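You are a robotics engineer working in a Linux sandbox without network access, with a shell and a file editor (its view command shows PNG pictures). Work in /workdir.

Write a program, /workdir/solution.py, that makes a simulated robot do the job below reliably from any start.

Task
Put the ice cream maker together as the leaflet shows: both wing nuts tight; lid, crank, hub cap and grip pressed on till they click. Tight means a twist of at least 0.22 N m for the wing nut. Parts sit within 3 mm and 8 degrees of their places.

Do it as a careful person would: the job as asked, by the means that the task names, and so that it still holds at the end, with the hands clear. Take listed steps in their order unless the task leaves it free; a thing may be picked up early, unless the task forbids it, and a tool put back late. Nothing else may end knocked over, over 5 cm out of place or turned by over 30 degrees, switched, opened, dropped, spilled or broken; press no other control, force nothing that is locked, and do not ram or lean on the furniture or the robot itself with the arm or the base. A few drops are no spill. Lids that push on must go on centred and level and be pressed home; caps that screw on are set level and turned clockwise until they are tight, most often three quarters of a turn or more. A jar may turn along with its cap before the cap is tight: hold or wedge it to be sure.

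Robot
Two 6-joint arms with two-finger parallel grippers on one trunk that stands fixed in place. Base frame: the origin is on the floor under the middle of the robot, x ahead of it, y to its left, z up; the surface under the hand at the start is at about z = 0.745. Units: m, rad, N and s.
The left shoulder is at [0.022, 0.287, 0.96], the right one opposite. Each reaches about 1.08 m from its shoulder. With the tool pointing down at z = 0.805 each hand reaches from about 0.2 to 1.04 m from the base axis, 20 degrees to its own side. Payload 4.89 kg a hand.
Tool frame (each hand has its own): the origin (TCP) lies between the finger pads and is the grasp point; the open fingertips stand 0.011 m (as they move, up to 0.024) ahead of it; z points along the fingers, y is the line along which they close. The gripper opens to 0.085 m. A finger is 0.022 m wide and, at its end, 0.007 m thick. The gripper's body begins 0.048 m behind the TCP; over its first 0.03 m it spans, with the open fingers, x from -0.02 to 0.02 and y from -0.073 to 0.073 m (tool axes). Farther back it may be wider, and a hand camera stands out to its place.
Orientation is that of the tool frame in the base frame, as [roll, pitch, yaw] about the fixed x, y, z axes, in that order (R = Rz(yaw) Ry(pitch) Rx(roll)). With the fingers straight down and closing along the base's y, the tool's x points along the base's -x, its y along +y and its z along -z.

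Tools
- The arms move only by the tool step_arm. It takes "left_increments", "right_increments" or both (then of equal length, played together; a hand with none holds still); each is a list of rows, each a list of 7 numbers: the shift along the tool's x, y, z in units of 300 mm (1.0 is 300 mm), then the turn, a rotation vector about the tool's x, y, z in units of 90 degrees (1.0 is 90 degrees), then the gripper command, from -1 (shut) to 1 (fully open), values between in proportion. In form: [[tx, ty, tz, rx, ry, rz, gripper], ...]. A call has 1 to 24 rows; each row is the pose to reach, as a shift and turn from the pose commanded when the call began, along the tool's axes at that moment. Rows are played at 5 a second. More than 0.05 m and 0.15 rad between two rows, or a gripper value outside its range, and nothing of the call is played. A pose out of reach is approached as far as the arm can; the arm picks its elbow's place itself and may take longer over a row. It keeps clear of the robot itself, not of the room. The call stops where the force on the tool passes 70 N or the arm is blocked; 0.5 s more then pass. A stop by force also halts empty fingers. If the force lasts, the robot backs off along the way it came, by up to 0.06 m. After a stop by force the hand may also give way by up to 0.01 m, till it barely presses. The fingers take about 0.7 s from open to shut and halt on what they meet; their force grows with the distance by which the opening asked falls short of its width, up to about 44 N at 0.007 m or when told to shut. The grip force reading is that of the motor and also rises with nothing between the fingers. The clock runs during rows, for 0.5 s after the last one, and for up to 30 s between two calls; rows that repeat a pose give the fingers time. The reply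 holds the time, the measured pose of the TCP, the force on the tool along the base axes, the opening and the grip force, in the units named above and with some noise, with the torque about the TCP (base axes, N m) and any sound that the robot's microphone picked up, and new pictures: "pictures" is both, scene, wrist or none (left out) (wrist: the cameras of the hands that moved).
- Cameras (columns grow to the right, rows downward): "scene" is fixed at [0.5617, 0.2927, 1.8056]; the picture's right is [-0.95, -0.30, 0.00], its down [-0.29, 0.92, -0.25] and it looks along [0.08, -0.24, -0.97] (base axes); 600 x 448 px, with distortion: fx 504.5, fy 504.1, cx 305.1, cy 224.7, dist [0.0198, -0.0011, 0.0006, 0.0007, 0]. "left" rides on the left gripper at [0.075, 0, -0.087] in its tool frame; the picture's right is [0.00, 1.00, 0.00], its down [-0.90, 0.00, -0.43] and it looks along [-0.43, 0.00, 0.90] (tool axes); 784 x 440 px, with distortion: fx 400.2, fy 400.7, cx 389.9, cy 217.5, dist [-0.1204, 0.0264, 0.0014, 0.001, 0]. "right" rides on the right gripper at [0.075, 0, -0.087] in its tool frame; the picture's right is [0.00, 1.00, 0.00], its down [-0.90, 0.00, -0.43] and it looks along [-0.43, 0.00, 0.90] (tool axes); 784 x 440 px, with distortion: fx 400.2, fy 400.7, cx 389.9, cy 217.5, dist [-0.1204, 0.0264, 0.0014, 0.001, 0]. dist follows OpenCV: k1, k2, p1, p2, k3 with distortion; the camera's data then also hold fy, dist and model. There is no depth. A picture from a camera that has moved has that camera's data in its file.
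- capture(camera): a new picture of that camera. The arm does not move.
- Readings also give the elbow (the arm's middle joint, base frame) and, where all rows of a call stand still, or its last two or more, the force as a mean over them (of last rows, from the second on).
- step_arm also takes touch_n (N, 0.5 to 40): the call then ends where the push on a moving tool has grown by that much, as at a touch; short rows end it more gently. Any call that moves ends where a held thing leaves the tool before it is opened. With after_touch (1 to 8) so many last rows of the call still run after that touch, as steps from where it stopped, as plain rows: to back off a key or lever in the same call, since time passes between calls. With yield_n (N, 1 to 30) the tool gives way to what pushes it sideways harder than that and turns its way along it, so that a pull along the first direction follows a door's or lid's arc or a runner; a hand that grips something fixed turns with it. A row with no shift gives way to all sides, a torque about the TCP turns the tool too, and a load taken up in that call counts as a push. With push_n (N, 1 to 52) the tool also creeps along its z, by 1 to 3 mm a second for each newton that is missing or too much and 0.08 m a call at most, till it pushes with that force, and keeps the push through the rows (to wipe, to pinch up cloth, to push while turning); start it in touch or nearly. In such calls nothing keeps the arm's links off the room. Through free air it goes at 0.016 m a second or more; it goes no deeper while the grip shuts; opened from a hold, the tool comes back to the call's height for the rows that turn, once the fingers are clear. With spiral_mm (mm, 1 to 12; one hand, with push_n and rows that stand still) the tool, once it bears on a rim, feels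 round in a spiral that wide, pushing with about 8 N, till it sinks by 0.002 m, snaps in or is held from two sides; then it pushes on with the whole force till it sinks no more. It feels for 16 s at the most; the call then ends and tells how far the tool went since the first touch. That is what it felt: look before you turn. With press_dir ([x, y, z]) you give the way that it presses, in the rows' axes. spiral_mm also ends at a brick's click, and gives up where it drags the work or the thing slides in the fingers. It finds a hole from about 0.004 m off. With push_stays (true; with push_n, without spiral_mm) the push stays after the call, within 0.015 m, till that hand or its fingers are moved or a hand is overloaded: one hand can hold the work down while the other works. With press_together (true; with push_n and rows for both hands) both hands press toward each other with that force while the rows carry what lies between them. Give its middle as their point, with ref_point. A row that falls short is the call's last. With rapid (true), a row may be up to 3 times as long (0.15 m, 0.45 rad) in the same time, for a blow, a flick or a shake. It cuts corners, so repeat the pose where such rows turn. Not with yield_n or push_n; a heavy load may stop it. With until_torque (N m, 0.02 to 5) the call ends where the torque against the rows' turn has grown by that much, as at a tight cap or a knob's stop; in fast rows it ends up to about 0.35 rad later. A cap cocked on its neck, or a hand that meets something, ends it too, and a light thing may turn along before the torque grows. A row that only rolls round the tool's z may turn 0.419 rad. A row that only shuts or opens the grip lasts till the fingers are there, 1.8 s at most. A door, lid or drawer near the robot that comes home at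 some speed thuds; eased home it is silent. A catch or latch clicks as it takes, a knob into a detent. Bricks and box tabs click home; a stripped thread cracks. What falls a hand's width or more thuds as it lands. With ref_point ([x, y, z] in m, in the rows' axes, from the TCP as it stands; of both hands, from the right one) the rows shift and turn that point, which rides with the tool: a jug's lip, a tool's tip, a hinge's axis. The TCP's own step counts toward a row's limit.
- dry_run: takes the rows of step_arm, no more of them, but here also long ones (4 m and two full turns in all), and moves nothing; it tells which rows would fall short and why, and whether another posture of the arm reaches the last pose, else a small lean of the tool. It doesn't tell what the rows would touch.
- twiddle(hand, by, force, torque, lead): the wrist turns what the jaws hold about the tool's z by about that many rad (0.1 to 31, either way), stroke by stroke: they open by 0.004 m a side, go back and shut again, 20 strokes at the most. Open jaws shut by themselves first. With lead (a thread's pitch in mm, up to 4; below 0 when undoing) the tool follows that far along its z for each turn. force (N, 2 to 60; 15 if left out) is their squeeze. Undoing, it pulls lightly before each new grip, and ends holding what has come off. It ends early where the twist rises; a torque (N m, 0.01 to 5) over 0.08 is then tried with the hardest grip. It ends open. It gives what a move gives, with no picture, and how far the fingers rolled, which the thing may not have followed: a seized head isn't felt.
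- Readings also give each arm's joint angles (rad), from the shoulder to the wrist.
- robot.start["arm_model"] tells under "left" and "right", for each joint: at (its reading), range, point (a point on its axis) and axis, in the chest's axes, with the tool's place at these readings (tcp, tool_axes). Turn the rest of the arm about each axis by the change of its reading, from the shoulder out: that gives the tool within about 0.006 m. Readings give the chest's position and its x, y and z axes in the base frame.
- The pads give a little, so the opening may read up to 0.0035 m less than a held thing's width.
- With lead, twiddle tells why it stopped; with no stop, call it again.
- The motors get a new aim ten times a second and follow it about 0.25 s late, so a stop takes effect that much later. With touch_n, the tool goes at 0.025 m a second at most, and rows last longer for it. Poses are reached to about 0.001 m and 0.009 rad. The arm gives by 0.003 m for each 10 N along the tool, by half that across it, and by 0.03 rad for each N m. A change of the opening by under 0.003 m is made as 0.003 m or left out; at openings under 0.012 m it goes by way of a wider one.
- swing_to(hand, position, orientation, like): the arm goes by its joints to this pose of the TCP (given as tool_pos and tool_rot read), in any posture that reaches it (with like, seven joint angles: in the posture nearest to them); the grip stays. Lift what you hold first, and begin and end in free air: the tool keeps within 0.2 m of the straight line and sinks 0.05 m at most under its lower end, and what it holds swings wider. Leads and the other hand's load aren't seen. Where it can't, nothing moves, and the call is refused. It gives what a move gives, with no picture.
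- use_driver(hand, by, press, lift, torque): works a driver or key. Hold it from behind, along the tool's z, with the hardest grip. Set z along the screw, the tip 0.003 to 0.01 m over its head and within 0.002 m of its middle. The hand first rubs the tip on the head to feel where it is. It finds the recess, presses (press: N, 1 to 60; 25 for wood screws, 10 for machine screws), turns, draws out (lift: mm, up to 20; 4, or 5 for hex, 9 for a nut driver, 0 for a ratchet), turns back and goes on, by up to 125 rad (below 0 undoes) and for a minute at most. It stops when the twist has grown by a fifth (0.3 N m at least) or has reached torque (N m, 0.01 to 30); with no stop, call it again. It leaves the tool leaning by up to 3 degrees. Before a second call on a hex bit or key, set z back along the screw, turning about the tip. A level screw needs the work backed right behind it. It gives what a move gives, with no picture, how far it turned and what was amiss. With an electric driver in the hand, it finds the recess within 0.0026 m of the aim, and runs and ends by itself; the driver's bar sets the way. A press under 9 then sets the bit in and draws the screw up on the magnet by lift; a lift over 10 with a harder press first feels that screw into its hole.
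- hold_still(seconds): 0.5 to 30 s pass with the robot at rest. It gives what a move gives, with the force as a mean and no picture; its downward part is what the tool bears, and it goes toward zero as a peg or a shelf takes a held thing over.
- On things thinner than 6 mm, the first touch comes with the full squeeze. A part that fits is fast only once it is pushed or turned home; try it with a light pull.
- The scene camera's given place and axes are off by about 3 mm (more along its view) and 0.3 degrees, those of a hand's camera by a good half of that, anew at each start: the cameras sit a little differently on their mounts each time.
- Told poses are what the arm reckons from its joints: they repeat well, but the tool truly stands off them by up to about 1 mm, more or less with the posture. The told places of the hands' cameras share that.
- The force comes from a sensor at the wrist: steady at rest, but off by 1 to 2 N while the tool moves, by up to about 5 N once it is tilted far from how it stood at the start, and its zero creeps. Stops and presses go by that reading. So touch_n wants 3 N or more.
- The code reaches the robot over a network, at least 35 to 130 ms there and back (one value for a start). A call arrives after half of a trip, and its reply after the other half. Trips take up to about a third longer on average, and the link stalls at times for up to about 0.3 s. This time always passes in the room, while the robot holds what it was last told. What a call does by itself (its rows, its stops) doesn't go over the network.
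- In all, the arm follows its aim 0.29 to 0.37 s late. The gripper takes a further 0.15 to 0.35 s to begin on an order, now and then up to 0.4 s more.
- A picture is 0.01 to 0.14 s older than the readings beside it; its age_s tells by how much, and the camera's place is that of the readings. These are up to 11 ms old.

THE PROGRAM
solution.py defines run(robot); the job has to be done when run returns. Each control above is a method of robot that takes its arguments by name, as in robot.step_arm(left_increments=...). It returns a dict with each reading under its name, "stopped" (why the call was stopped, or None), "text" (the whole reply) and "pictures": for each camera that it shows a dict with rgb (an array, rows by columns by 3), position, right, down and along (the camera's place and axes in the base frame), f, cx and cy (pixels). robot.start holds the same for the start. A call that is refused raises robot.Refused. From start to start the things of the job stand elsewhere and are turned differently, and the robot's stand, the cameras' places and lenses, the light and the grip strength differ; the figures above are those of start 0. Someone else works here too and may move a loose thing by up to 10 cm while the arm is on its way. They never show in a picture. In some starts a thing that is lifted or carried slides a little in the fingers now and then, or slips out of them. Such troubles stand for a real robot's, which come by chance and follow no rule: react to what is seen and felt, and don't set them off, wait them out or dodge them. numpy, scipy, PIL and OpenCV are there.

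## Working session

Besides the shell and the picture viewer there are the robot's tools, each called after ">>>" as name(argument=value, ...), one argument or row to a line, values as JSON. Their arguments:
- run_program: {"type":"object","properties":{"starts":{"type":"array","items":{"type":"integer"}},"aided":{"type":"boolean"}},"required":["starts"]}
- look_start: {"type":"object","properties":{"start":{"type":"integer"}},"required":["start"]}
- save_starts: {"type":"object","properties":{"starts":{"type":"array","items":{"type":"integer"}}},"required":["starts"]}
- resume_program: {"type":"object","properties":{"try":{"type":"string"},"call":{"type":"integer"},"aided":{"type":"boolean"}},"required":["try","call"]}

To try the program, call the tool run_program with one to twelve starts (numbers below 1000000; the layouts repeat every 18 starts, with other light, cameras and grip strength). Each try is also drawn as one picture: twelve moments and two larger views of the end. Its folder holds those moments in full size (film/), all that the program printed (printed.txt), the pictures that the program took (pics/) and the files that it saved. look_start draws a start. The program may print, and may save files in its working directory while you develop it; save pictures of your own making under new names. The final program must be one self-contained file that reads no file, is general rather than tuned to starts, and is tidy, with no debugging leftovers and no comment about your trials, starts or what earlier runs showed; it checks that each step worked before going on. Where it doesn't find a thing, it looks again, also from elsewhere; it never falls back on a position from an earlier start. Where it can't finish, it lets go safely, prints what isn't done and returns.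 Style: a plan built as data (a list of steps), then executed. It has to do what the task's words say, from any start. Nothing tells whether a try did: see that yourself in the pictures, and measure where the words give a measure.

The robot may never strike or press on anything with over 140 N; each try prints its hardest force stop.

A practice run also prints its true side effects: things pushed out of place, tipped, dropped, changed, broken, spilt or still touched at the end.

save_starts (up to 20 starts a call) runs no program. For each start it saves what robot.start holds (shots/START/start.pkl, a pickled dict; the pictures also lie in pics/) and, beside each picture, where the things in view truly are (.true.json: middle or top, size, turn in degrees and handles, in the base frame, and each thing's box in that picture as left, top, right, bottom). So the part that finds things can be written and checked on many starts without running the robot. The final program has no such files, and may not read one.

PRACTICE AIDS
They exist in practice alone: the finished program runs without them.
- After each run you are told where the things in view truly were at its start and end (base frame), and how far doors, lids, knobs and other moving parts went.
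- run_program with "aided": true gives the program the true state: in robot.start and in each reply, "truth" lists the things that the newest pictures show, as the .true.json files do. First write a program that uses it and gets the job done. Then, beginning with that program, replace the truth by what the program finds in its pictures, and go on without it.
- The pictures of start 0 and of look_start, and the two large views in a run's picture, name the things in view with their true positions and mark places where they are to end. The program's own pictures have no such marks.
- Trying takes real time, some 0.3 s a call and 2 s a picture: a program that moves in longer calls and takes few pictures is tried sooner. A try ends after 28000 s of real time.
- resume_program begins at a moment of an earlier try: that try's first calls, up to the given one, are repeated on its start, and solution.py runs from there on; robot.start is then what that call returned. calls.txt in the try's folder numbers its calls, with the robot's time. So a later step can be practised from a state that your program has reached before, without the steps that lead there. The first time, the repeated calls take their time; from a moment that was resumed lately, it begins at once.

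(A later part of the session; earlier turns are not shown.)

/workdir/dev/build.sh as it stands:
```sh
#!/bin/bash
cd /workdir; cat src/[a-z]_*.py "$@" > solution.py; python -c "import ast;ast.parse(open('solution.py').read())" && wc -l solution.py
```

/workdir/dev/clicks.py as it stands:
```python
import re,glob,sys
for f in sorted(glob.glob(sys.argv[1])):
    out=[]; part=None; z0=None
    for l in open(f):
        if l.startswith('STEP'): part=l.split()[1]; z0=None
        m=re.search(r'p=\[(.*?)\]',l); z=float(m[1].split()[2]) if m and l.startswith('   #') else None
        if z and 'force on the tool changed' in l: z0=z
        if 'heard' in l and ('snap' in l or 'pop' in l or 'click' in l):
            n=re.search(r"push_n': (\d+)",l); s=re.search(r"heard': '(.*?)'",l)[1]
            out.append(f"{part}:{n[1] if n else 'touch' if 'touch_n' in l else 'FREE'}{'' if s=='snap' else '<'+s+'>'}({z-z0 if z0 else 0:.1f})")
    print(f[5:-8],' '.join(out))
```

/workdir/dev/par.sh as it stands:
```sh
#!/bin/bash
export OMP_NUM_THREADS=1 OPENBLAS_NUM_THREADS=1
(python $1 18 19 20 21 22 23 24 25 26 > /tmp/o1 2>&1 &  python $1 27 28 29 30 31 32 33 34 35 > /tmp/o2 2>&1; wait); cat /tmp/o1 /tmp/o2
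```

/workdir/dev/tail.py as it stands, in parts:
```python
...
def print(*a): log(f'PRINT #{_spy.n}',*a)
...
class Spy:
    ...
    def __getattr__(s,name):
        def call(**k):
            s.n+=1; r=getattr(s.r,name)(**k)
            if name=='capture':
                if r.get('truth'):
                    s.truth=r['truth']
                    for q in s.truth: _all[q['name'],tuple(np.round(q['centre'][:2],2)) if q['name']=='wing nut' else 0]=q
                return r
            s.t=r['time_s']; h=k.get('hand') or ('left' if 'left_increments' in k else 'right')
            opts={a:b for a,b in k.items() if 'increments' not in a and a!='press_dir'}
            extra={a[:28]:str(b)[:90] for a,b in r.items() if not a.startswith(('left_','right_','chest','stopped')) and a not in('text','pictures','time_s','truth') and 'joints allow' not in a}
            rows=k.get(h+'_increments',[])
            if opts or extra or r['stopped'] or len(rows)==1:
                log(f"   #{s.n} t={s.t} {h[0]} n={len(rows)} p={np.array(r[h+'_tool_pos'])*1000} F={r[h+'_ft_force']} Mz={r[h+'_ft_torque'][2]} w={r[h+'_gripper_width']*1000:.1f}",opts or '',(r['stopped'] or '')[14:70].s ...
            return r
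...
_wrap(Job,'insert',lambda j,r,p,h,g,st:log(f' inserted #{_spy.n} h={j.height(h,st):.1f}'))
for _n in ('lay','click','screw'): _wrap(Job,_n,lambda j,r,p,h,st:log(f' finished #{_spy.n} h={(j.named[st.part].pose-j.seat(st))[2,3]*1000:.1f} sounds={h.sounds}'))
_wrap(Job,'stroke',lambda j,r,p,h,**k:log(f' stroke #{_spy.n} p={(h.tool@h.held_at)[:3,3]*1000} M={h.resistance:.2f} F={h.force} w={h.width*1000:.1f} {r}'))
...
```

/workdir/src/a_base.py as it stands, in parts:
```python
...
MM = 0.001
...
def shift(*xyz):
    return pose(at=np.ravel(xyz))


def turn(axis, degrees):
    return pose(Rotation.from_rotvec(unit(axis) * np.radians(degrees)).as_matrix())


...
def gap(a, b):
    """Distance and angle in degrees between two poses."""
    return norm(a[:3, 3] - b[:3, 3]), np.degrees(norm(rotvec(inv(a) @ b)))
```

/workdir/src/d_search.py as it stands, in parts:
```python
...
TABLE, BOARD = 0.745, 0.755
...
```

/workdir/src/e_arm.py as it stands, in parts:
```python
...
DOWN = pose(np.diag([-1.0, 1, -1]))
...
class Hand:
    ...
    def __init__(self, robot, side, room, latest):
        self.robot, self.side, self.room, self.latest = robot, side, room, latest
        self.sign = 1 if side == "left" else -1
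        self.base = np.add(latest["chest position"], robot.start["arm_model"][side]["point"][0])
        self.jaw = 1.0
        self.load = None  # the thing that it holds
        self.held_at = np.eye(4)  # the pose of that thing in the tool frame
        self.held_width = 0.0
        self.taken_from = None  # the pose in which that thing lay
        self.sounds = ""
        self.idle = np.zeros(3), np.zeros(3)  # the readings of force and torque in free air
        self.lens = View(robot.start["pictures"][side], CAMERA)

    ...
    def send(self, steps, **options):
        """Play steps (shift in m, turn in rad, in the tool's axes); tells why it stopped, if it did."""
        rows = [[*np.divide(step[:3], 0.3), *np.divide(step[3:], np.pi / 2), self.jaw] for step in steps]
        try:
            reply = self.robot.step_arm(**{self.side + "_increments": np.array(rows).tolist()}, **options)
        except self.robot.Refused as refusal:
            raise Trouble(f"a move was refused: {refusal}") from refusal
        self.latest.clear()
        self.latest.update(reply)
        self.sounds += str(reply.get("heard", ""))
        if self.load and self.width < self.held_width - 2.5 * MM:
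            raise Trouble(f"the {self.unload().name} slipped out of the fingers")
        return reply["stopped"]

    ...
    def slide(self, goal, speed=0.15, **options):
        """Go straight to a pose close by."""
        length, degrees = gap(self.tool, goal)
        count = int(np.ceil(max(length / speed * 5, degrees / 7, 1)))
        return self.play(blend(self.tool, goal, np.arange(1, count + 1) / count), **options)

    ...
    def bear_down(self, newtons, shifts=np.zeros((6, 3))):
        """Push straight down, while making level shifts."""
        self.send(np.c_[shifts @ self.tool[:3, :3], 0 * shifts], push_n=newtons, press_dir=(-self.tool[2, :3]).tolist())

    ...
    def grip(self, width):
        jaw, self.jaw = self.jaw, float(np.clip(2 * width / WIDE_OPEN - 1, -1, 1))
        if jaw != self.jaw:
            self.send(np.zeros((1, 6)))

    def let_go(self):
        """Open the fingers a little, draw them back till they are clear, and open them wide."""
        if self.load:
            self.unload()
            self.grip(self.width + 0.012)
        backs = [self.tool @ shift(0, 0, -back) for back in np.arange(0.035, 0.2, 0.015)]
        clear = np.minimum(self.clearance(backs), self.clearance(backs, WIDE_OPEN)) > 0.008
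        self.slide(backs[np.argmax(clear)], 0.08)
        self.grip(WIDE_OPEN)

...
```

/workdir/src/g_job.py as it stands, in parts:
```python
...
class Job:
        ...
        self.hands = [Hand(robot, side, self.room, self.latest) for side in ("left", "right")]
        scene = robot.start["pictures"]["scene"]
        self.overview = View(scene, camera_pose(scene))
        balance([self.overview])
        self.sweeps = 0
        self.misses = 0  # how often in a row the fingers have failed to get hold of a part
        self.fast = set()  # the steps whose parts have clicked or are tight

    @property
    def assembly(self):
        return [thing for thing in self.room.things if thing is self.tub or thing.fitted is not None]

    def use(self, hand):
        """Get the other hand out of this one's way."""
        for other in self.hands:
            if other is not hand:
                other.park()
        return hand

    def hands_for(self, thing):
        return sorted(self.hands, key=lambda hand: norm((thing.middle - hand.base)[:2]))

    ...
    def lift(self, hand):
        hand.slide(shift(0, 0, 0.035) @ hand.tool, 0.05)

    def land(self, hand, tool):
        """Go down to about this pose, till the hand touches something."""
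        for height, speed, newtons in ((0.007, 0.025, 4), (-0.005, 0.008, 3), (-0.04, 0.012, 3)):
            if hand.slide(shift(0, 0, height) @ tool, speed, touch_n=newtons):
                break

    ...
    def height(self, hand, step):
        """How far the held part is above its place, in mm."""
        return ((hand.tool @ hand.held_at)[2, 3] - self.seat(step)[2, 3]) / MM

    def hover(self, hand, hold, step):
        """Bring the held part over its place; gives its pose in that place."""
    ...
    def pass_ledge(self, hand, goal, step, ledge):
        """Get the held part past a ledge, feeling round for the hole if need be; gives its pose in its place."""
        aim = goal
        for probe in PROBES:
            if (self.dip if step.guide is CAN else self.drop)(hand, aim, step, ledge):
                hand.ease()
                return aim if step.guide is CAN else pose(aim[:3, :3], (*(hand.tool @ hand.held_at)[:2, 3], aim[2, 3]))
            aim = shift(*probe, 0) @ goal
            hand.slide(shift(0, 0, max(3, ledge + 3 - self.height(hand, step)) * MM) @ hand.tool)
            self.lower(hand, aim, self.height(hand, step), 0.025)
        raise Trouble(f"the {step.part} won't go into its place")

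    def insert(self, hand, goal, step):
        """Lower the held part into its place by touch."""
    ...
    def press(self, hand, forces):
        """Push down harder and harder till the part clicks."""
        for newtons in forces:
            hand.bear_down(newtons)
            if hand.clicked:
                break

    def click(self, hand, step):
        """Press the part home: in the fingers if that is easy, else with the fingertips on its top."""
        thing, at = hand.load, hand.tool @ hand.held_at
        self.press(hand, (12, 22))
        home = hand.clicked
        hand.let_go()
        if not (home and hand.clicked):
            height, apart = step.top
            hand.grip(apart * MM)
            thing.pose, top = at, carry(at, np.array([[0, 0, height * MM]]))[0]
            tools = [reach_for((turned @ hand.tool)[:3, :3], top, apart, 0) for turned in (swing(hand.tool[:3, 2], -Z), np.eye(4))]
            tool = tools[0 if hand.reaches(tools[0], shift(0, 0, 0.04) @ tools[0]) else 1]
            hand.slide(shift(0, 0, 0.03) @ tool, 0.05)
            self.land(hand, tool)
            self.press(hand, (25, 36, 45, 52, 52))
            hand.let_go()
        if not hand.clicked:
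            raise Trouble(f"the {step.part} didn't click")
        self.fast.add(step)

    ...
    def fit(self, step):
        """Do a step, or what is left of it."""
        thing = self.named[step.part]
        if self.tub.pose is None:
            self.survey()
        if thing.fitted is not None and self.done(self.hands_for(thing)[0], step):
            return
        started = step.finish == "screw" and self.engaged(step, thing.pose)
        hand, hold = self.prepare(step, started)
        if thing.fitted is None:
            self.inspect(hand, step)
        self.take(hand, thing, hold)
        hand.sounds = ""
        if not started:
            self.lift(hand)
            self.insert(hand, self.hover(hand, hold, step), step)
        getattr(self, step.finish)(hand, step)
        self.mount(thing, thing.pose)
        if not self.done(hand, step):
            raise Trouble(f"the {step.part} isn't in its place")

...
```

```bash
cd /workdir; cat > /tmp/t.py <<'E'

def run(robot):
    job=Job(robot); hand=job.hands[1]
    hand.grip(0.015)
    def say(t): print(t,(hand.tool[:3,3]*1000).round(1),hand.force,(hand.latest['stopped'] or '')[:60])
    for lean,(x,y) in ((0,(0.56,-0.45)),(0,(0.87,-0.42))):
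        tool=shift(x,y,TABLE+0.024)@turn(Y,-lean)@DOWN
        hand.slide(shift(0,0,1.05-tool[2,3])@tool); hand.slide(shift(0,0,0.05)@tool,0.08)
        job.land(hand,shift(0,0,0.01)@tool); say('landed')
        down=-hand.tool[2,:3]
        hand.bear_down(25); say('25')
        if x<0.6: print(hand.latest['text'][:900])
        hand.send(np.zeros((5,6))); say('still')
        for n in (36,45,52): hand.bear_down(n); say(n)
        hand.send(np.outer(np.r_[np.linspace(0,1,5),1,1,1]*0.02,(*down,0,0,0)),touch_n=6); say('touch6')
        hand.bear_down(52); say(52)
        hand.send(np.outer(np.r_[np.linspace(0,1,3),1,1,1,1]*0.003,(*down,0,0,0))); say('+3')
        hand.slide(shift(0,0,0.035)@hand.tool,0.08); say('up35')
        hand.slide(shift(0,0,1.05-hand.tool[2,3])@hand.tool)
E
dev/build.sh /tmp/t.py
```

```text
2161 solution.py
```

>>> run_program(
  starts=[0],
  aided=true,
)

```text
start 0: the program ran to its end; ended at 69 s after 31 calls; force stops 0; side effects: none; picture: runs/027_start0/film.png
truly, at the start (base frame, m): ice cream maker tub middle [0.7, 0.015, 0.826], turned 178.0 degrees; cream can middle [0.854, 0.365, 0.807], turned 26.0 degrees; dasher middle [0.78, 0.175, 0.841], turned 124.0 degrees; freezer bridge middle [0.816, -0.248, 0.766], turned 168.0 degrees; shaft bushing middle [0.638, 0.221, 0.765], turned -131.0 degrees; cream can lid middle [0.639, 0.345, 0.767], turned 5.0 degrees; wing nut middle [0.753, -0.146, 0.765], turned -55.0 degrees; wing nut middle [0.592, -0.146, 0.765], turned 120.0 degrees; freezer crank middle [0.574, -0.219, 0.763], turned -14.0 degrees; hub cap middle [0.589, -0.352, 0.764], turned -22.0 degrees; crank grip middle [0.653, -0.323, 0.768], turned -130.0 degrees; second ice cream maker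 parts board middle [0.716, -0.275, 0.759], turned -91.0 degrees; first ice cream maker parts board middle [0.741, 0.28, 0.756], turned -90.0 degrees
truly, at the end (base frame, m): ice cream maker tub middle [0.7, 0.015, 0.826], turned 178.0 degrees; cream can middle [0.854, 0.365, 0.807], turned 26.0 degrees; dasher middle [0.78, 0.175, 0.841], turned 124.0 degrees; freezer bridge middle [0.816, -0.248, 0.766], turned 168.0 degrees; shaft bushing middle [0.638, 0.221, 0.765], turned -131.0 degrees; cream can lid middle [0.639, 0.345, 0.767], turned 5.0 degrees; wing nut middle [0.753, -0.146, 0.765], turned -55.0 degrees; wing nut middle [0.592, -0.146, 0.765], turned 120.0 degrees; freezer crank middle [0.574, -0.219, 0.763], turned -14.0 degrees; hub cap middle [0.589, -0.352, 0.764], turned -22.0 degrees; crank grip middle [0.653, -0.323, 0.768], turned -130.0 degrees; second ice cream maker parts board middle [0.716, -0.275, 0.759], turned -91.0 degrees; first ice cream maker parts board middle [0.741, 0.28, 0.756], turned -90.0 degrees
landed [ 560.  -450.3  769.4] [0.  0.6 0.6] stopped in row 5 (right hand): the force on the tool changed
25 [ 559.9 -450.3  769.3] [-6.1  1.8 26.1] 
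time_s: 16.5
left_tool_pos: [0.5417, 0.1416, 1.0994]
left_tool_rot: [-3.14, 0.002, 3.14]
left_ft_force: [0.2, 0.1, -0.1]
left_mean force: [0.29, 0.1, 0.05]
left_ft_torque: [-0.01, 0.04, -0.01]
left_gripper_width: 0.0851
left_finger_force: 0.0
left_joint angles: [0.281, 0.12, 0.0, 1.555, 1.676, 1.571, 0.279]
left_elbow: [0.1072, 0.3991, 1.382]
right_tool_pos: [0.5599, -0.4503, 0.7693]
right_tool_rot: [-3.141, 0.002, -3.141]
right_ft_force: [-6.1, 1.8, 26.1]
right_mean force: [-5.17, 1.39, 21.63]
right_ft_torque: [-0.02, 0.14, 0.0]
right_gripper_width: 0.0157
right_finger_force: 0.5
right_joint angles: [-0.332, 0.435, 0.0, 2.159, 2.594, 1.569, -0.332]
right_elbow: [0.231, -0.4721, 1.345]
right joints allow a turn about the tool's z of: [3.316, -2.618]
chest position: [-0.0005, 0.0006, 0.96]
chest axes: [[1.0, 0.0, 0.0006], [0.0, 1.0, -0.0004], [-0.0006, 0.0004, 1.0]]
still [ 559.9 -450.4  769.3] [-6.2  1.5 26.1] 
36 [ 559.9 -450.4  769.3] [-8.4  1.6 36.4] 
45 [ 560.  -450.3  769.3] [-9.5  3.5 44.4] 
52 [ 560.  -450.3  769.3] [-11.7   3.   52. ] 
touch6 [ 560.8 -451.   769.5] [-2.1  1.1  2.5] stopped in row 4 (right hand): the force on the tool changed
52 [ 560.6 -451.3  768.6] [-13.    3.1  54.3] 
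+3 [ 560.8 -451.2  769.3] [-13.2   2.3  59.3] 
up35 [ 560.8 -451.3  780.9] [-0.8  0.3 -0.7] stopped in row 4 (right hand): the held thing left the tool;
landed [ 869.9 -419.8  769.5] [-1.3  0.6  0.6] stopped in row 5 (right hand): the force on the tool changed
25 [ 869.9 -419.8  769.4] [-9.7  1.1 26.1] 
still [ 869.9 -419.8  769.4] [-9.5  1.  26.2] 
36 [ 869.9 -419.8  769.4] [-12.6   1.3  35.5] 
45 [ 869.9 -419.8  769.3] [-15.5   1.6  44.8] 
52 [ 869.9 -419.7  769.3] [-17.9   1.6  52. ] 
touch6 [ 871.5 -420.7  769.2] [-5.3  1.3 11. ] stopped in row 4 (right hand): the force on the tool changed
52 [ 871.6 -420.6  769.3] [-17.8   1.8  52. ] 
+3 [ 871.6 -420.6  769.3] [-19.2   2.3  57.8] 
up35 [ 871.4 -420.8  773.3] [-0.5  0.1 -0.8]
```

```bash
cd /workdir; cat > /tmp/e3.py <<'E'
def sub(f,a,b):
    s=open(f).read(); assert s.count(a)==1,(f,a,s.count(a)); open(f,'w').write(s.replace(a,b))
G='src/g_job.py'; A='src/e_arm.py'; T='dev/tail.py'
sub(A,'''    @property
    def clicked(self):
        """Whether a part was heard to click home, and not to pop out since."""
        return max(self.sounds.rfind("snap"), self.sounds.rfind("click")) > self.sounds.rfind("pop")

''','')
sub(A,'''        self.sounds = ""
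''','''        self.clicks = 0  # how often a part was heard to click home, less how often to pop out
''')
sub(A,'''        self.sounds += str(reply.get("heard", ""))
''','''        heard = str(reply.get("heard", ""))
        self.clicks += heard.count("snap") + heard.count("click") - heard.count("pop")
''')
sub(A,'''        self.slide(backs[np.argmax(clear)], 0.08)
''','''        back = backs[np.argmax(clear)]
        for _ in range(3):  # after a push, a part of the way goes into taking that off
            if gap(self.tool, back)[0] > 0.004:
                self.slide(back, 0.08)
''')
sub(G,'''        """Push down harder and harder till the part clicks."""
        for newtons in forces:
            hand.bear_down(newtons)
            if hand.clicked:
                break
''','''        """Push down harder and harder till a click is heard."""
        before = hand.clicks
        for newtons in forces:
            if hand.clicks <= before:
                hand.bear_down(newtons)
''')
sub(G,'''        home = hand.clicked
        hand.let_go()
        if not (home and hand.clicked):
''','''        clicks = hand.clicks
        hand.let_go()
        if min(clicks, hand.clicks) < 1:
''')
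sub(G,'''            self.press(hand, (25, 36, 45, 52, 52))
            hand.let_go()
        if not hand.clicked:
''','''            self.press(hand, (25, 36, 45, 52))
            if hand.clicks < 1:  # the arm's give makes this about 10 N more than push_n allows
                hand.slide(shift(0, 0, -5 * MM) @ hand.tool, 0.004)
            hand.let_go()
        if hand.clicks < 1:
''')
sub(G,'''        hand.sounds = ""
        if not started:
            self.lift(hand)
            self.insert(hand, self.hover(hand, hold, step), step)
''','''        if not started:
            self.lift(hand)
            goal, hand.clicks = self.hover(hand, hold, step), 0
            self.insert(hand, goal, step)
''')
sub(T,"sounds={h.sounds}","clicks={h.clicks}")
sub(T,"if opts or extra or r['stopped'] or len(rows)==1:","if opts or extra or r['stopped'] or len(rows)==1 or r[h+'_ft_force'][2]>20:")
E
python /tmp/e3.py; grep -n "sounds" src/*.py dev/*.py; grep -n "bear_down\|def let_go" src/*.py
```

```text
dev/x_strip.py:7:            if hand.roll>2.9 or 'crack' in hand.sounds: break
dev/x_strip.py:8:            hand.twist(2,1); log(f' strip {k} roll={np.degrees(hand.roll):.1f} M={hand.torque[2]:.2f} w={hand.width*1000:.1f} F={hand.force} {hand.sounds}')
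src/e_arm.py:253:    def bear_down(self, newtons, shifts=np.zeros((6, 3))):
src/e_arm.py:272:    def let_go(self):
src/g_job.py:363:                hand.bear_down(4, np.outer(np.linspace(0, 1, 16), way))
src/g_job.py:439:            hand.bear_down(5 if step.guide is STUDS else 7)
src/g_job.py:441:            hand.bear_down(4, WIGGLE)
src/g_job.py:471:                hand.bear_down(newtons, WIGGLE / 2)
src/g_job.py:479:                hand.bear_down(newtons)
src/g_job.py:545:        hand.bear_down(3)
```

```bash
cd /workdir; python - <<'E'
f='src/g_job.py'; s=open(f).read()
a="hand.slide(shift(0, 0, max(3, ledge + 3 - self.height(hand, step)) * MM) @ hand.tool)"
assert a in s
open(f,'w').write(s.replace(a,"hand.slide(shift(0, 0, max(5, ledge + 5 - self.height(hand, step)) * MM) @ hand.tool)"))
E
dev/build.sh; dev/par.sh dev/p1.py > /tmp/p1b.txt 2>&1; grep -c . /tmp/p1b.txt; grep -E '!!|Error|Trace' /tmp/p1b.txt | cut -c1-200; dev/build.sh dev/tail.py
```

```text
2143 solution.py
18
2231 solution.py
```

>>> run_program(
  starts=[128,129,130,132,135,137,139],
  aided=true,
)

```text
start 128: the program ran to its end; ended at 1483 s after 805 calls; force stops 0; side effects: none; picture: runs/028_start128/film.png
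truly, at the start (base frame, m): ice cream maker tub middle [0.767, 0.004, 0.826], turned -111.0 degrees; cream can middle [0.755, 0.349, 0.807], turned 38.0 degrees; dasher middle [0.815, 0.226, 0.841], turned 68.0 degrees; freezer bridge middle [0.845, -0.292, 0.769], turned -92.0 degrees; shaft bushing middle [0.694, 0.202, 0.765], turned -80.0 degrees; cream can lid middle [0.626, 0.359, 0.766], turned -47.0 degrees; wing nut middle [0.73, -0.164, 0.765], turned 167.0 degrees; wing nut middle [0.681, -0.185, 0.765], turned -104.0 degrees; freezer crank middle [0.594, -0.227, 0.762], turned -40.0 degrees; hub cap middle [0.691, -0.435, 0.758], turned -55.0 degrees; crank grip middle [0.662, -0.312, 0.768], turned 79.0 degrees; second ice cream maker parts board middle [0.745, -0.289, 0.759], turned -92.0 degrees
truly, at the end (base frame, m): ice cream maker tub middle [0.787, 0.045, 0.826], turned -110.0 degrees; cream can middle [0.787, 0.045, 0.813], turned 13.0 degrees; freezer bridge middle [0.786, 0.045, 0.891], turned -110.0 degrees; shaft bushing middle [0.786, 0.045, 0.895], turned -91.0 degrees; cream can lid middle [0.787, 0.045, 0.87], turned -68.0 degrees; wing nut middle [0.754, -0.043, 0.907], turned 177.0 degrees; wing nut middle [0.82, 0.133, 0.907], turned 154.0 degrees; freezer crank middle [0.776, 0.015, 0.929], turned -109.0 degrees; hub cap middle [0.787, 0.046, 0.937], turned 50.0 degrees; crank grip middle [0.765, -0.017, 0.953], turned 85.0 degrees

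start 129: the program ran to its end; ended at 1332 s after 707 calls; force stops 0; side effects: none; picture: runs/028_start129/film.png
truly, at the start (base frame, m): ice cream maker tub middle [0.69, -0.05, 0.826], turned -90.0 degrees; cream can middle [0.687, 0.374, 0.805], turned -8.0 degrees; dasher middle [0.803, 0.122, 0.841], turned -126.0 degrees; freezer bridge middle [0.776, -0.331, 0.767], turned -107.0 degrees; shaft bushing middle [0.555, 0.104, 0.765], turned -29.0 degrees; cream can lid middle [0.578, 0.317, 0.767], turned 97.0 degrees; wing nut middle [0.557, -0.323, 0.765], turned -175.0 degrees; wing nut middle [0.603, -0.353, 0.765], turned -84.0 degrees; freezer crank middle [0.555, -0.211, 0.764], turned -96.0 degrees; hub cap middle [0.653, -0.47, 0.764], turned -77.0 degrees; crank grip middle [0.555, -0.382, 0.768], turned 169.0 degrees; second ice cream maker parts board middle [0.644, -0.338, 0.759], turned -92.0 degrees; first ice cream maker parts board middle [0.665, 0.22, 0.756], turned -89.0 degrees
truly, at the end (base frame, m): ice cream maker tub middle [0.689, -0.049, 0.826], turned -92.0 degrees; cream can middle [0.689, -0.048, 0.813], turned -57.0 degrees; freezer bridge middle [0.688, -0.049, 0.891], turned -92.0 degrees; shaft bushing middle [0.689, -0.049, 0.895], turned -46.0 degrees; cream can lid middle [0.689, -0.048, 0.87], turned 56.0 degrees; wing nut middle [0.692, 0.045, 0.907], turned -169.0 degrees; wing nut middle [0.686, -0.143, 0.907], turned 0.0 degrees; freezer crank middle [0.689, -0.081, 0.929], turned -90.0 degrees; hub cap middle [0.689, -0.049, 0.938], turned -46.0 degrees; crank grip middle [0.689, -0.115, 0.953], turned -121.0 degrees; second ice cream maker parts board middle [0.644, -0.338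, 0.759], turned -92.0 degrees

start 130: the program ran to its end; ended at 1309 s after 679 calls; force stops 0; side effects: none; picture: runs/028_start130/film.png
truly, at the start (base frame, m): ice cream maker tub middle [0.773, 0.012, 0.826], turned -93.0 degrees; cream can middle [0.914, 0.266, 0.807], turned 19.0 degrees; dasher middle [0.651, 0.225, 0.841], turned -179.0 degrees; freezer bridge middle [0.87, -0.29, 0.769], turned -90.0 degrees; shaft bushing middle [0.828, 0.227, 0.765], turned -11.0 degrees; cream can lid middle [0.637, 0.43, 0.763], turned -179.0 degrees; wing nut middle [0.631, -0.255, 0.765], turned 60.0 degrees; wing nut middle [0.653, -0.138, 0.754], turned -168.0 degrees; freezer crank middle [0.69, -0.238, 0.777], turned -90.0 degrees; hub cap middle [0.811, -0.458, 0.754], turned -53.0 degrees; crank grip middle [0.818, -0.403, 0.768], turned -176.0 degrees; first ice cream maker parts board middle [0.778, 0.305, 0.756], turned -89.0 degrees
truly, at the end (base frame, m): ice cream maker tub middle [0.773, 0.012, 0.826], turned -94.0 degrees; cream can middle [0.772, 0.013, 0.813], turned -1.0 degrees; dasher middle [0.772, 0.013, 0.851], turned 89.0 degrees; freezer bridge middle [0.772, 0.012, 0.891], turned 86.0 degrees; shaft bushing middle [0.772, 0.012, 0.895], turned -31.0 degrees; cream can lid middle [0.772, 0.013, 0.87], turned 138.0 degrees; wing nut middle [0.78, 0.106, 0.907], turned 132.0 degrees; wing nut middle [0.766, -0.082, 0.907], turned 175.0 degrees; freezer crank middle [0.77, -0.019, 0.929], turned -93.0 degrees; hub cap middle [0.772, 0.013, 0.937], turned 38.0 degrees; crank grip middle [0.768, -0.053, 0.953], turned -43.0 degrees

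start 132: the program ran to its end; ended at 1286 s after 680 calls; force stops 0; side effects: none; picture: runs/028_start132/film.png
truly, at the start (base frame, m): ice cream maker tub middle [0.654, -0.021, 0.826], turned -82.0 degrees; cream can middle [0.794, 0.407, 0.807], turned -18.0 degrees; dasher middle [0.604, 0.155, 0.841], turned 20.0 degrees; freezer bridge middle [0.854, -0.286, 0.765], turned 122.0 degrees; shaft bushing middle [0.658, 0.231, 0.765], turned -85.0 degrees; cream can lid middle [0.656, 0.325, 0.767], turned 75.0 degrees; wing nut middle [0.792, -0.124, 0.753], turned -169.0 degrees; wing nut middle [0.689, -0.247, 0.765], turned 65.0 degrees; freezer crank middle [0.64, -0.238, 0.777], turned -90.0 degrees; hub cap middle [0.748, -0.345, 0.764], turned -24.0 degrees; crank grip middle [0.775, -0.433, 0.763], turned -134.0 degrees; first ice cream maker parts board middle [0.713, 0.295, 0.756], turned -85.0 degrees; second ice cream maker parts board middle [0.72, -0.29, 0.759], turned -90.0 degrees
truly, at the end (base frame, m): ice cream maker tub middle [0.654, -0.023, 0.826], turned -83.0 degrees; cream can middle [0.654, -0.022, 0.813], turned -48.0 degrees; freezer bridge middle [0.654, -0.022, 0.891], turned -83.0 degrees; shaft bushing middle [0.655, -0.022, 0.896], turned -98.0 degrees; cream can lid middle [0.654, -0.022, 0.87], turned 44.0 degrees; wing nut middle [0.665, -0.116, 0.907], turned 174.0 degrees; wing nut middle [0.642, 0.071, 0.907], turned 9.0 degrees; freezer crank middle [0.659, -0.053, 0.929], turned -82.0 degrees; hub cap middle [0.654, -0.022, 0.937], turned 4.0 degrees; crank grip middle [0.664, -0.087, 0.953], turned -136.0 degrees

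start 135: the program ran to its end; ended at 2482 s after 1227 calls; force stops 0; side effects: none; picture: runs/028_start135/film.png
truly, at the start (base frame, m): ice cream maker tub middle [0.74, 0.133, 0.826], turned 169.0 degrees; cream can middle [0.794, 0.467, 0.807], turned 33.0 degrees; dasher middle [1.042, 0.348, 0.764], turned -91.0 degrees; freezer bridge middle [0.926, -0.024, 0.756], turned 91.0 degrees; shaft bushing middle [0.753, 0.343, 0.765], turned 1.0 degrees; cream can lid middle [0.651, 0.496, 0.767], turned -166.0 degrees; wing nut middle [0.722, -0.009, 0.765], turned 3.0 degrees; wing nut middle [0.753, -0.129, 0.765], turned -93.0 degrees; freezer crank middle [0.632, -0.067, 0.763], turned -31.0 degrees; hub cap middle [0.745, -0.22, 0.764], turned 44.0 degrees; crank grip middle [0.854, -0.302, 0.758], turned -83.0 degrees; second ice cream maker parts board middle [0.77, -0.14, 0.759], turned -90.0 degrees; first ice cream maker parts board middle [0.769, 0.409, 0.756], turned -87.0 degrees
truly, at the end (base frame, m): ice cream maker tub middle [0.74, 0.133, 0.826], turned 169.0 degrees; cream can middle [0.74, 0.134, 0.813], turned 7.0 degrees; dasher middle [0.739, 0.135, 0.851], turned 169.0 degrees; freezer bridge middle [1.021, -0.079, 0.751], turned 99.0 degrees; shaft bushing middle [0.753, 0.343, 0.765], turned 1.0 degrees; cream can lid middle [0.74, 0.134, 0.87], turned 165.0 degrees; wing nut middle [0.722, -0.009, 0.765], turned 3.0 degrees; wing nut middle [0.753, -0.129, 0.765], turned -93.0 degrees; freezer crank middle [0.632, -0.067, 0.763], turned -31.0 degrees; hub cap middle [0.745, -0.22, 0.764], turned 44.0 degrees; crank grip middle [0.854, -0.302, 0.758], turned -83.0 degrees; first ice cream maker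 parts board middle [0.769, 0.409, 0.756], turned -87.0 degrees

start 137: the program ran to its end; ended at 1549 s after 829 calls; force stops 0; side effects: none; picture: runs/028_start137/film.png
truly, at the start (base frame, m): ice cream maker tub middle [0.768, 0.031, 0.826], turned -98.0 degrees; cream can middle [0.898, 0.399, 0.807], turned -53.0 degrees; dasher middle [0.907, 0.266, 0.841], turned -144.0 degrees; freezer bridge middle [0.928, -0.219, 0.757], turned -84.0 degrees; shaft bushing middle [0.656, 0.223, 0.755], turned -113.0 degrees; cream can lid middle [0.715, 0.439, 0.767], turned -126.0 degrees; wing nut middle [0.784, -0.259, 0.765], turned -131.0 degrees; wing nut middle [0.754, -0.211, 0.765], turned -178.0 degrees; freezer crank middle [0.625, -0.116, 0.763], turned -97.0 degrees; hub cap middle [0.626, -0.387, 0.754], turned -147.0 degrees; crank grip middle [0.695, -0.353, 0.768], turned -5.0 degrees; second ice cream maker parts board middle [0.77, -0.24, 0.759], turned -90.0 degrees
truly, at the end (base frame, m): ice cream maker tub middle [0.77, 0.029, 0.826], turned -101.0 degrees; cream can middle [0.77, 0.029, 0.813], turned -95.0 degrees; dasher middle [0.77, 0.029, 0.851], turned -101.0 degrees; freezer bridge middle [0.769, 0.028, 0.891], turned 79.0 degrees; shaft bushing middle [0.769, 0.028, 0.895], turned -131.0 degrees; cream can lid middle [0.77, 0.029, 0.87], turned -172.0 degrees; wing nut middle [0.751, -0.063, 0.907], turned -174.0 degrees; wing nut middle [0.789, 0.121, 0.907], turned 153.0 degrees; freezer crank middle [0.764, -0.003, 0.929], turned -100.0 degrees; hub cap middle [0.77, 0.029, 0.937], turned -169.0 degrees; crank grip middle [0.759, -0.036, 0.953], turned -132.0 degrees
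truly, parts that move: brown carton right bottom flap turns from 90 (shut) to 0 (open) degrees: -0 at the start, -0 to -0 on the way, -0 at the end; brown carton back bottom flap turns from 90 (shut) to 0 (open) degrees: 0 at the start, 0 to 0 on the way, 0 at the end

start 139: the program ran to its end; ended at 1266 s after 705 calls; force stops 0; side effects: none; picture: runs/028_start139/film.png
truly, at the start (base frame, m): ice cream maker tub middle [0.712, -0.012, 0.826], turned 175.0 degrees; cream can middle [0.714, 0.382, 0.807], turned 92.0 degrees; dasher middle [0.765, 0.162, 0.841], turned -178.0 degrees; freezer bridge middle [0.886, -0.302, 0.751], turned -90.0 degrees; shaft bushing middle [0.846, 0.23, 0.755], turned 144.0 degrees; cream can lid middle [0.581, 0.338, 0.767], turned -120.0 degrees; wing nut middle [0.65, -0.145, 0.759], turned -113.0 degrees; wing nut middle [0.561, -0.213, 0.754], turned -128.0 degrees; freezer crank middle [0.64, -0.238, 0.777], turned -90.0 degrees; hub cap middle [0.774, -0.4, 0.764], turned 102.0 degrees; crank grip middle [0.716, -0.338, 0.768], turned 107.0 degrees; first ice cream maker parts board middle [0.691, 0.278, 0.756], turned -84.0 degrees; second ice cream maker parts board middle [0.72, -0.29, 0.759], turned -90.0 degrees
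truly, at the end (base frame, m): ice cream maker tub middle [0.713, -0.014, 0.826], turned 171.0 degrees; cream can middle [0.714, -0.014, 0.813], turned 55.0 degrees; dasher middle [0.714, -0.014, 0.851], turned 172.0 degrees; freezer bridge middle [0.713, -0.014, 0.891], turned -9.0 degrees; shaft bushing middle [0.713, -0.014, 0.895], turned 123.0 degrees; cream can lid middle [0.714, -0.014, 0.87], turned -136.0 degrees; wing nut middle [0.806, -0.028, 0.907], turned 8.0 degrees; wing nut middle [0.62, 0.0, 0.907], turned 5.0 degrees; freezer crank middle [0.682, -0.009, 0.929], turned 171.0 degrees; hub cap middle [0.714, -0.014, 0.937], turned 128.0 degrees; crank grip middle [0.649, -0.003, 0.953], turned -171.0 degrees; first ice cream maker parts board middle [0.691, 0.278, 0.756], turned -84.0 degrees
```

```bash
cd /workdir; for r in runs/028_start{128,129,130,132,137,139}; do echo "== $r"; grep -E "PRINT|Error| dip .*False" $r/log.txt | cut -c1-150; done; python dev/clicks.py 'runs/028_start*/log.txt'; echo; grep -E "STEP|PRINT|polish|take|drag|survey" runs/028_start135/log.txt | sed -E 's/seen=\[[^]]*\]//; s/^(survey #[0-9]+).*(bridge:[^ ]+).*/\1 \2/' | cut -c1-160 | sed -n 4,64p
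```

```text
== runs/028_start128
PRINT #453 second wing nut: the second wing nut slipped out of the fingers
PRINT #628 hub cap: the hub cap slipped out of the fingers
PRINT #805 The ice cream maker is put together.
== runs/028_start129
PRINT #707 The ice cream maker is put together.
== runs/028_start130
PRINT #161 bridge: the bridge slipped out of the fingers
PRINT #679 The ice cream maker is put together.
== runs/028_start132
PRINT #243 first wing nut: the first wing nut slipped out of the fingers
PRINT #680 The ice cream maker is put together.
== runs/028_start137
PRINT #120 lid: the lid slipped out of the fingers
PRINT #233 bridge: the bridge has moved
PRINT #629 crank: the crank slipped out of the fingers
PRINT #829 The ice cream maker is put together.
== runs/028_start139
PRINT #259 first wing nut: the first wing nut slipped out of the fingers
PRINT #705 The ice cream maker is put together.
028_start128 lid:22(-1.3) crank:36(-1.5) hub:25(-1.3) grip:22(-2.0)
028_start129 lid:22(-1.5) crank:36(-1.3) hub:FREE(-1.0) grip:12(-1.4)
028_start130 lid:22(-1.4) crank:25(-1.6) hub:22(-1.2) grip:22(-1.7)
028_start132 lid:22(-1.3) crank:36(-1.3) hub:22(-1.6) grip:22(-2.4)
028_start135 lid:25(-1.3)
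028_start137 lid:22(-1.5) crank:36(-1.5) hub:22(-1.5) grip:25(-1.7)
028_start139 lid:36(-1.6) crank:36(-1.5) hub:22(-1.2) grip:22(-2.4)

 take #39 left can (0, 0, 92) open=85 cost=0.5 lean 0->0 tilt 0->0 [739.2 133.2 760.3]
STEP dasher t=114.3 #62
 polish #69 dasher share=0.43 [32.7 57.4 37.4]  c=[1041.8  348.7  764.2] yaw=-91 tilt=99.2 ERR=[-0.2  0.7  0.2] true yaw=-91.0 tilt=100
 take #69 left dasher (0, 0, 115) open=34 cost=65.7 lean 30->30 tilt 99->99 [790.4 410.4 789.1]
 polish #89 dasher share=0.49 [55.8 42.2 49.6]  c=[849.1 350.3 774.2] yaw=-137 tilt=99.7 ERR=[0.1 0.3 0.2] true yaw=-138.0 tilt=100
 take #89 left dasher (0, 0, 115) open=34 cost=9.0 lean 33->70 tilt 100->0 [850. 350. 755.]
 polish #109 dasher share=0.51 [56.5 52.6 45.4]  c=[849.1 349.8 841.1] yaw=-89 tilt=0.0 ERR=[ 0.1 -0.2  0.1] true yaw=-88.0 tilt=0
 take #115 left dasher (0, 0, 152) open=34 cost=0.2 lean 0->0 tilt 0->0 [739.  134.3 764.3]
STEP lid t=261.3 #139
 polish #145 lid share=0.63 [53.6 76.7 58.5]  c=[650.8 495.6 766.8] yaw=4 tilt=0.0 ERR=[-0.2 -0.4 -0.2] true yaw=-166.0 tilt=0
 take #151 left lid (0, 0, 18) open=52 cost=0.0 lean 0->0 tilt 0->0 [738.5 134.9 858.1]
STEP bridge t=342.3 #187
 polish #196 bridge share=0.63 [61.2 74.4 56.9]  c=[926.4 -23.2 755.1] yaw=-89 tilt=18.8 ERR=[ 0.4  0.8 -0.9] true yaw=91.0 tilt=19
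 take #196 left bridge (-70, 0, 12) open=58 cost=28.7 lean 20->21 tilt 19->25 [822.8 423.8 763.3]
PRINT #202 bridge: the bridge has moved
STEP bridge t=387.3 #205
survey #230 bridge:2
 polish #237 bridge share=0.59 [50.3 58.6 68.4]  c=[951.2 -99.7 749.4] yaw=-91 tilt=0.0 ERR=[ 1.2  1.3 -1.6] true yaw=89.0 tilt=0
 drag #237 bridge [951.2 -99.7 749.4]
 dragged #244 bridge [991.2 -99.7 749.4]
 polish #250 bridge share=0.54 [64.7 66.7 29.6]  c=[982.9 -99.3 750.2] yaw=-93 tilt=0.0 ERR=[-0.1  0.7 -0.8] true yaw=87.0 tilt=0
 drag #250 bridge [982.9 -99.3 750.2]
 dragged #257 bridge [1002.9 -134.   750.2]
 polish #263 bridge share=0.59 [69.6 66.5 42. ]  c=[1003.3 -133.4  749.8] yaw=-94 tilt=0.0 ERR=[ 0.3  1.6 -1.2] true yaw=86.0 tilt=0
 drag #263 bridge [1003.3 -133.4  749.8]
 dragged #270 bridge [1009.3 -143.8  749.8]
 polish #276 bridge share=0.54 [67.7 76.  18.9]  c=[1007.6 -139.9  749.9] yaw=-94 tilt=0.0 ERR=[ 0.6  1.1 -1.1] true yaw=86.0 tilt=0
 polish #283 bridge share=0.65 [75. 51. 72.]  c=[1008.9 -139.8  749.9] yaw=-94 tilt=0.0 ERR=[ 1.9  1.2 -1.1] true yaw=86.0 tilt=0
 drag #283 bridge [1008.9 -139.8  749.9]
 dragged #291 bridge [1020.9 -139.8  749.9]
 polish #297 bridge share=0.69 [69.2 69.7 69.5]  c=[1011.3 -140.4  749.9] yaw=-92 tilt=0.0 ERR=[ 0.3  0.6 -1.1] true yaw=88.0 tilt=0
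 drag #297 bridge [1011.3 -140.4  749.9]
 dragged #304 bridge [1011.3 -128.4  749.9]
 polish #310 bridge share=0.56 [73.6 66.  28.4]  c=[1011.3 -135.   749.8] yaw=-92 tilt=0.0 ERR=[ 0.3  1.  -1.2] true yaw=88.0 tilt=0
 drag #310 bridge [1011.3 -135.   749.8]
 dragged #317 bridge [1011.3 -123.   749.8]
PRINT #317 bridge: the bridge won't stand
STEP bridge t=634.6 #319
 polish #325 bridge share=0.59 [70.2 63.9 42.7]  c=[1011.2 -130.7  749.7] yaw=-92 tilt=0.0 ERR=[ 0.2  1.3 -1.3] true yaw=88.0 tilt=0
 drag #325 bridge [1011.2 -130.7  749.7]
 dragged #332 bridge [1011.2 -118.7  749.7]
 polish #338 bridge share=0.63 [70.  70.  49.7]  c=[1010.6 -125.3  749.7] yaw=-92 tilt=0.0 ERR=[ 0.6  1.7 -1.3] true yaw=88.0 tilt=0
 drag #338 bridge [1010.6 -125.3  749.7]
 dragged #345 bridge [1030.6  -90.7  749.7]
 polish #351 bridge share=0.65 [74.  59.6 61.3]  c=[1015.  -119.3  750.3] yaw=-91 tilt=0.0 ERR=[-1.   0.7 -0.7] true yaw=89.0 tilt=0
 drag #351 bridge [1015.  -119.3  750.3]
 dragged #358 bridge [1015.  -107.3  750.3]
 polish #364 bridge share=0.72 [72.2 76.3 68.1]  c=[1015.6 -115.8  750.1] yaw=-90 tilt=0.0 ERR=[-0.4  1.2 -0.9] true yaw=90.0 tilt=0
 drag #364 bridge [1015.6 -115.8  750.1]
 dragged #371 bridge [1027.6 -115.8  750.1]
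 polish #377 bridge share=0.63 [62.8 67.3 59.7]  c=[1018.  -115.7  749.9] yaw=-90 tilt=0.0 ERR=[-0.   1.3 -1.1] true yaw=90.0 tilt=0
 drag #377 bridge [1018.  -115.7  749.9]
 dragged #384 bridge [1030.  -115.7  749.9]
 polish #390 bridge share=0.64 [71.5 55.4 65.2]  c=[1021.7 -115.9  749.9] yaw=-88 tilt=0.0 ERR=[ 0.7  1.1 -1.1] true yaw=92.0 tilt=0
 drag #390 bridge [1021.7 -115.9  749.9]
 dragged #397 bridge [1033.7 -115.9  749.9]
PRINT #397 bridge: the bridge won't stand
STEP bridge t=793.9 #399
 polish #405 bridge share=0.65 [66.1 59.  68.6]  c=[1024.5 -115.5  750. ] yaw=-87 tilt=0.0 ERR=[ 0.5  1.5 -1. ] true yaw=93.0 tilt=0
 drag #405 bridge [1024.5 -115.5  750. ]
 dragged #412 bridge [1036.5 -115.5  750. ]
```

```bash
cd /workdir; grep -E "^STEP|^survey| sight .* tub |^ tub .*(moved \[[^]]*([0-9]{2}|[3-9])\.)" runs/028_start128/log.txt | sed -E 's/seen=\[[^]]*\]//; s/^(survey #[0-9]+).*(tub=.*true=[^ ]+).*/\1 \2/' | cut -c1-150 | head -14; echo; awk '/STEP hub cap/{f=1} /STEP grip/{f=0} f' runs/028_start129/log.txt | grep -v -E " tub | sight " | cut -c1-170 | tail -17
```

```text
STEP can t=0 #0
survey #26 tub=[767.4   4.3 825.6] yaw=-111 true=[-111.0]
 sight #39 tub share=0.64 [63.2 72.8 57.5]  moved [0. 0. 0.] c=[767.2   4.9 825.9] yaw=-111 tilt=0.0 ERR=[ 0.2  0.9 -0.1] true yaw=-111.0 tilt=0
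 sight #61 tub share=0.62 [64.3 59.3]  moved [ 0.  0. -0.] c=[767.    5.3 826. ] yaw=-111 tilt=0.0 ERR=[-0.   1.3 -0. ] true yaw=-111.0 tilt=0
STEP dasher t=115.6 #61
STEP lid t=185.3 #98
STEP bridge t=251.8 #139
 sight #152 tub share=0.58 [59.5 56.8 57. ]  moved [-0.  -0.2 -0. ] c=[766.5   4.  825.5] yaw=-111 tilt=0.0 ERR=[-0.5  0.  -0.5] true yaw=-111.0 tilt=
 sight #176 tub share=0.53 [50.2 55.3]  moved [ 0.1  0.  -0. ] c=[767.    4.4 825.6] yaw=-111 tilt=0.0 ERR=[ 0.   0.4 -0.4] true yaw=-111.0 tilt=0
STEP bushing t=318.2 #176
STEP first wing nut t=379.9 #212
 sight #245 tub share=0.54 [50.6 54.5 55.3]  moved [ 0.2 -0.3  0. ] c=[766.8   3.9 826.2] yaw=-111 tilt=0.0 ERR=[-0.2 -0.1  0.2] true yaw=-111.0 tilt=
 sight #348 tub share=0.64 [65.7 62.5]  moved [ 0.2 -0.3  0. ] c=[766.8   2.5 825.9] yaw=-111 tilt=0.0 ERR=[-0.2  0.5 -0.1] true yaw=-111.0 tilt=0
STEP second wing nut t=658.0 #348

 ledge #627 9.4 calls=4 off=[0.1 0.4] h=4.6
   #628 t=1207.5 r n=14 p=[687.6 -49.5 956.5] F=[-0.7, 0.8, 1.5] Mz=0.01 w=21.5 {'touch_n': 4} the force on the tool changed by as muc 
 inserted #628 h=2.7
   #629 t=1209.4 r n=6 p=[687.7 -49.3 956.2] F=[-1.8, -0.2, 12.1] Mz=0.01 w=21.5 {'push_n': 12}  
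   #630 t=1211.3 r n=6 p=[687.8 -49.1 955.2] F=[-1.1, -0.3, 20.3] Mz=0.01 w=21.5 {'push_n': 22}  
   #631 t=1213.5 r n=1 p=[687.4 -49.2 955.5] F=[-0.2, 0.6, 0.2] Mz=0.02 w=33.1   {'heard': 'snap'}
   #634 t=1217.9 r n=1 p=[686.9 -49.  990.4] F=[-0.2, 1.0, -0.2] Mz=-0.01 w=85.3   
   #635 t=1219.6 r n=1 p=[686.9 -49.  990.4] F=[0.0, 0.8, -0.6] Mz=-0.01 w=0.0   
   #637 t=1222.8 r n=6 p=[688.  -48.9 979.6] F=[-0.4, 0.6, 0.5] Mz=0.02 w=0.0 {'touch_n': 4}  
   #638 t=1224.8 r n=9 p=[688.  -49.  971.5] F=[-0.6, 0.9, 1.3] Mz=0.01 w=0.0 {'touch_n': 3} the force on the tool changed by as muc 
   #639 t=1226.7 r n=6 p=[688.4 -49.  971.3] F=[-4.5, 0.8, 26.0] Mz=-0.02 w=0.0 {'push_n': 25}  
   #640 t=1228.7 r n=6 p=[688.4 -48.9 971.2] F=[-5.8, 0.9, 35.3] Mz=0.03 w=0.0 {'push_n': 36}  
   #641 t=1230.6 r n=6 p=[688.4 -48.8 971.2] F=[-7.2, 0.3, 44.9] Mz=-0.01 w=0.0 {'push_n': 45}  
   #642 t=1232.5 r n=6 p=[688.4 -48.6 971.1] F=[-8.1, -0.5, 52.8] Mz=-0.01 w=0.0 {'push_n': 52}  
   #645 t=1237.0 r n=1 p=[ 687.9  -48.2 1006.1] F=[-0.2, 0.7, -0.4] Mz=-0.01 w=85.3   
 finished #645 h=2.7 clicks=1
 examine #649 share=0.56 [62.7 49.9] seen=[100. 100.] off [0.8 0.4 2.4] c=[688.5 -49.2 938.6] yaw=-14 tilt=2.3 ERR=[-0.5 -0.2  0.6] true yaw=-46.0 tilt=0
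```

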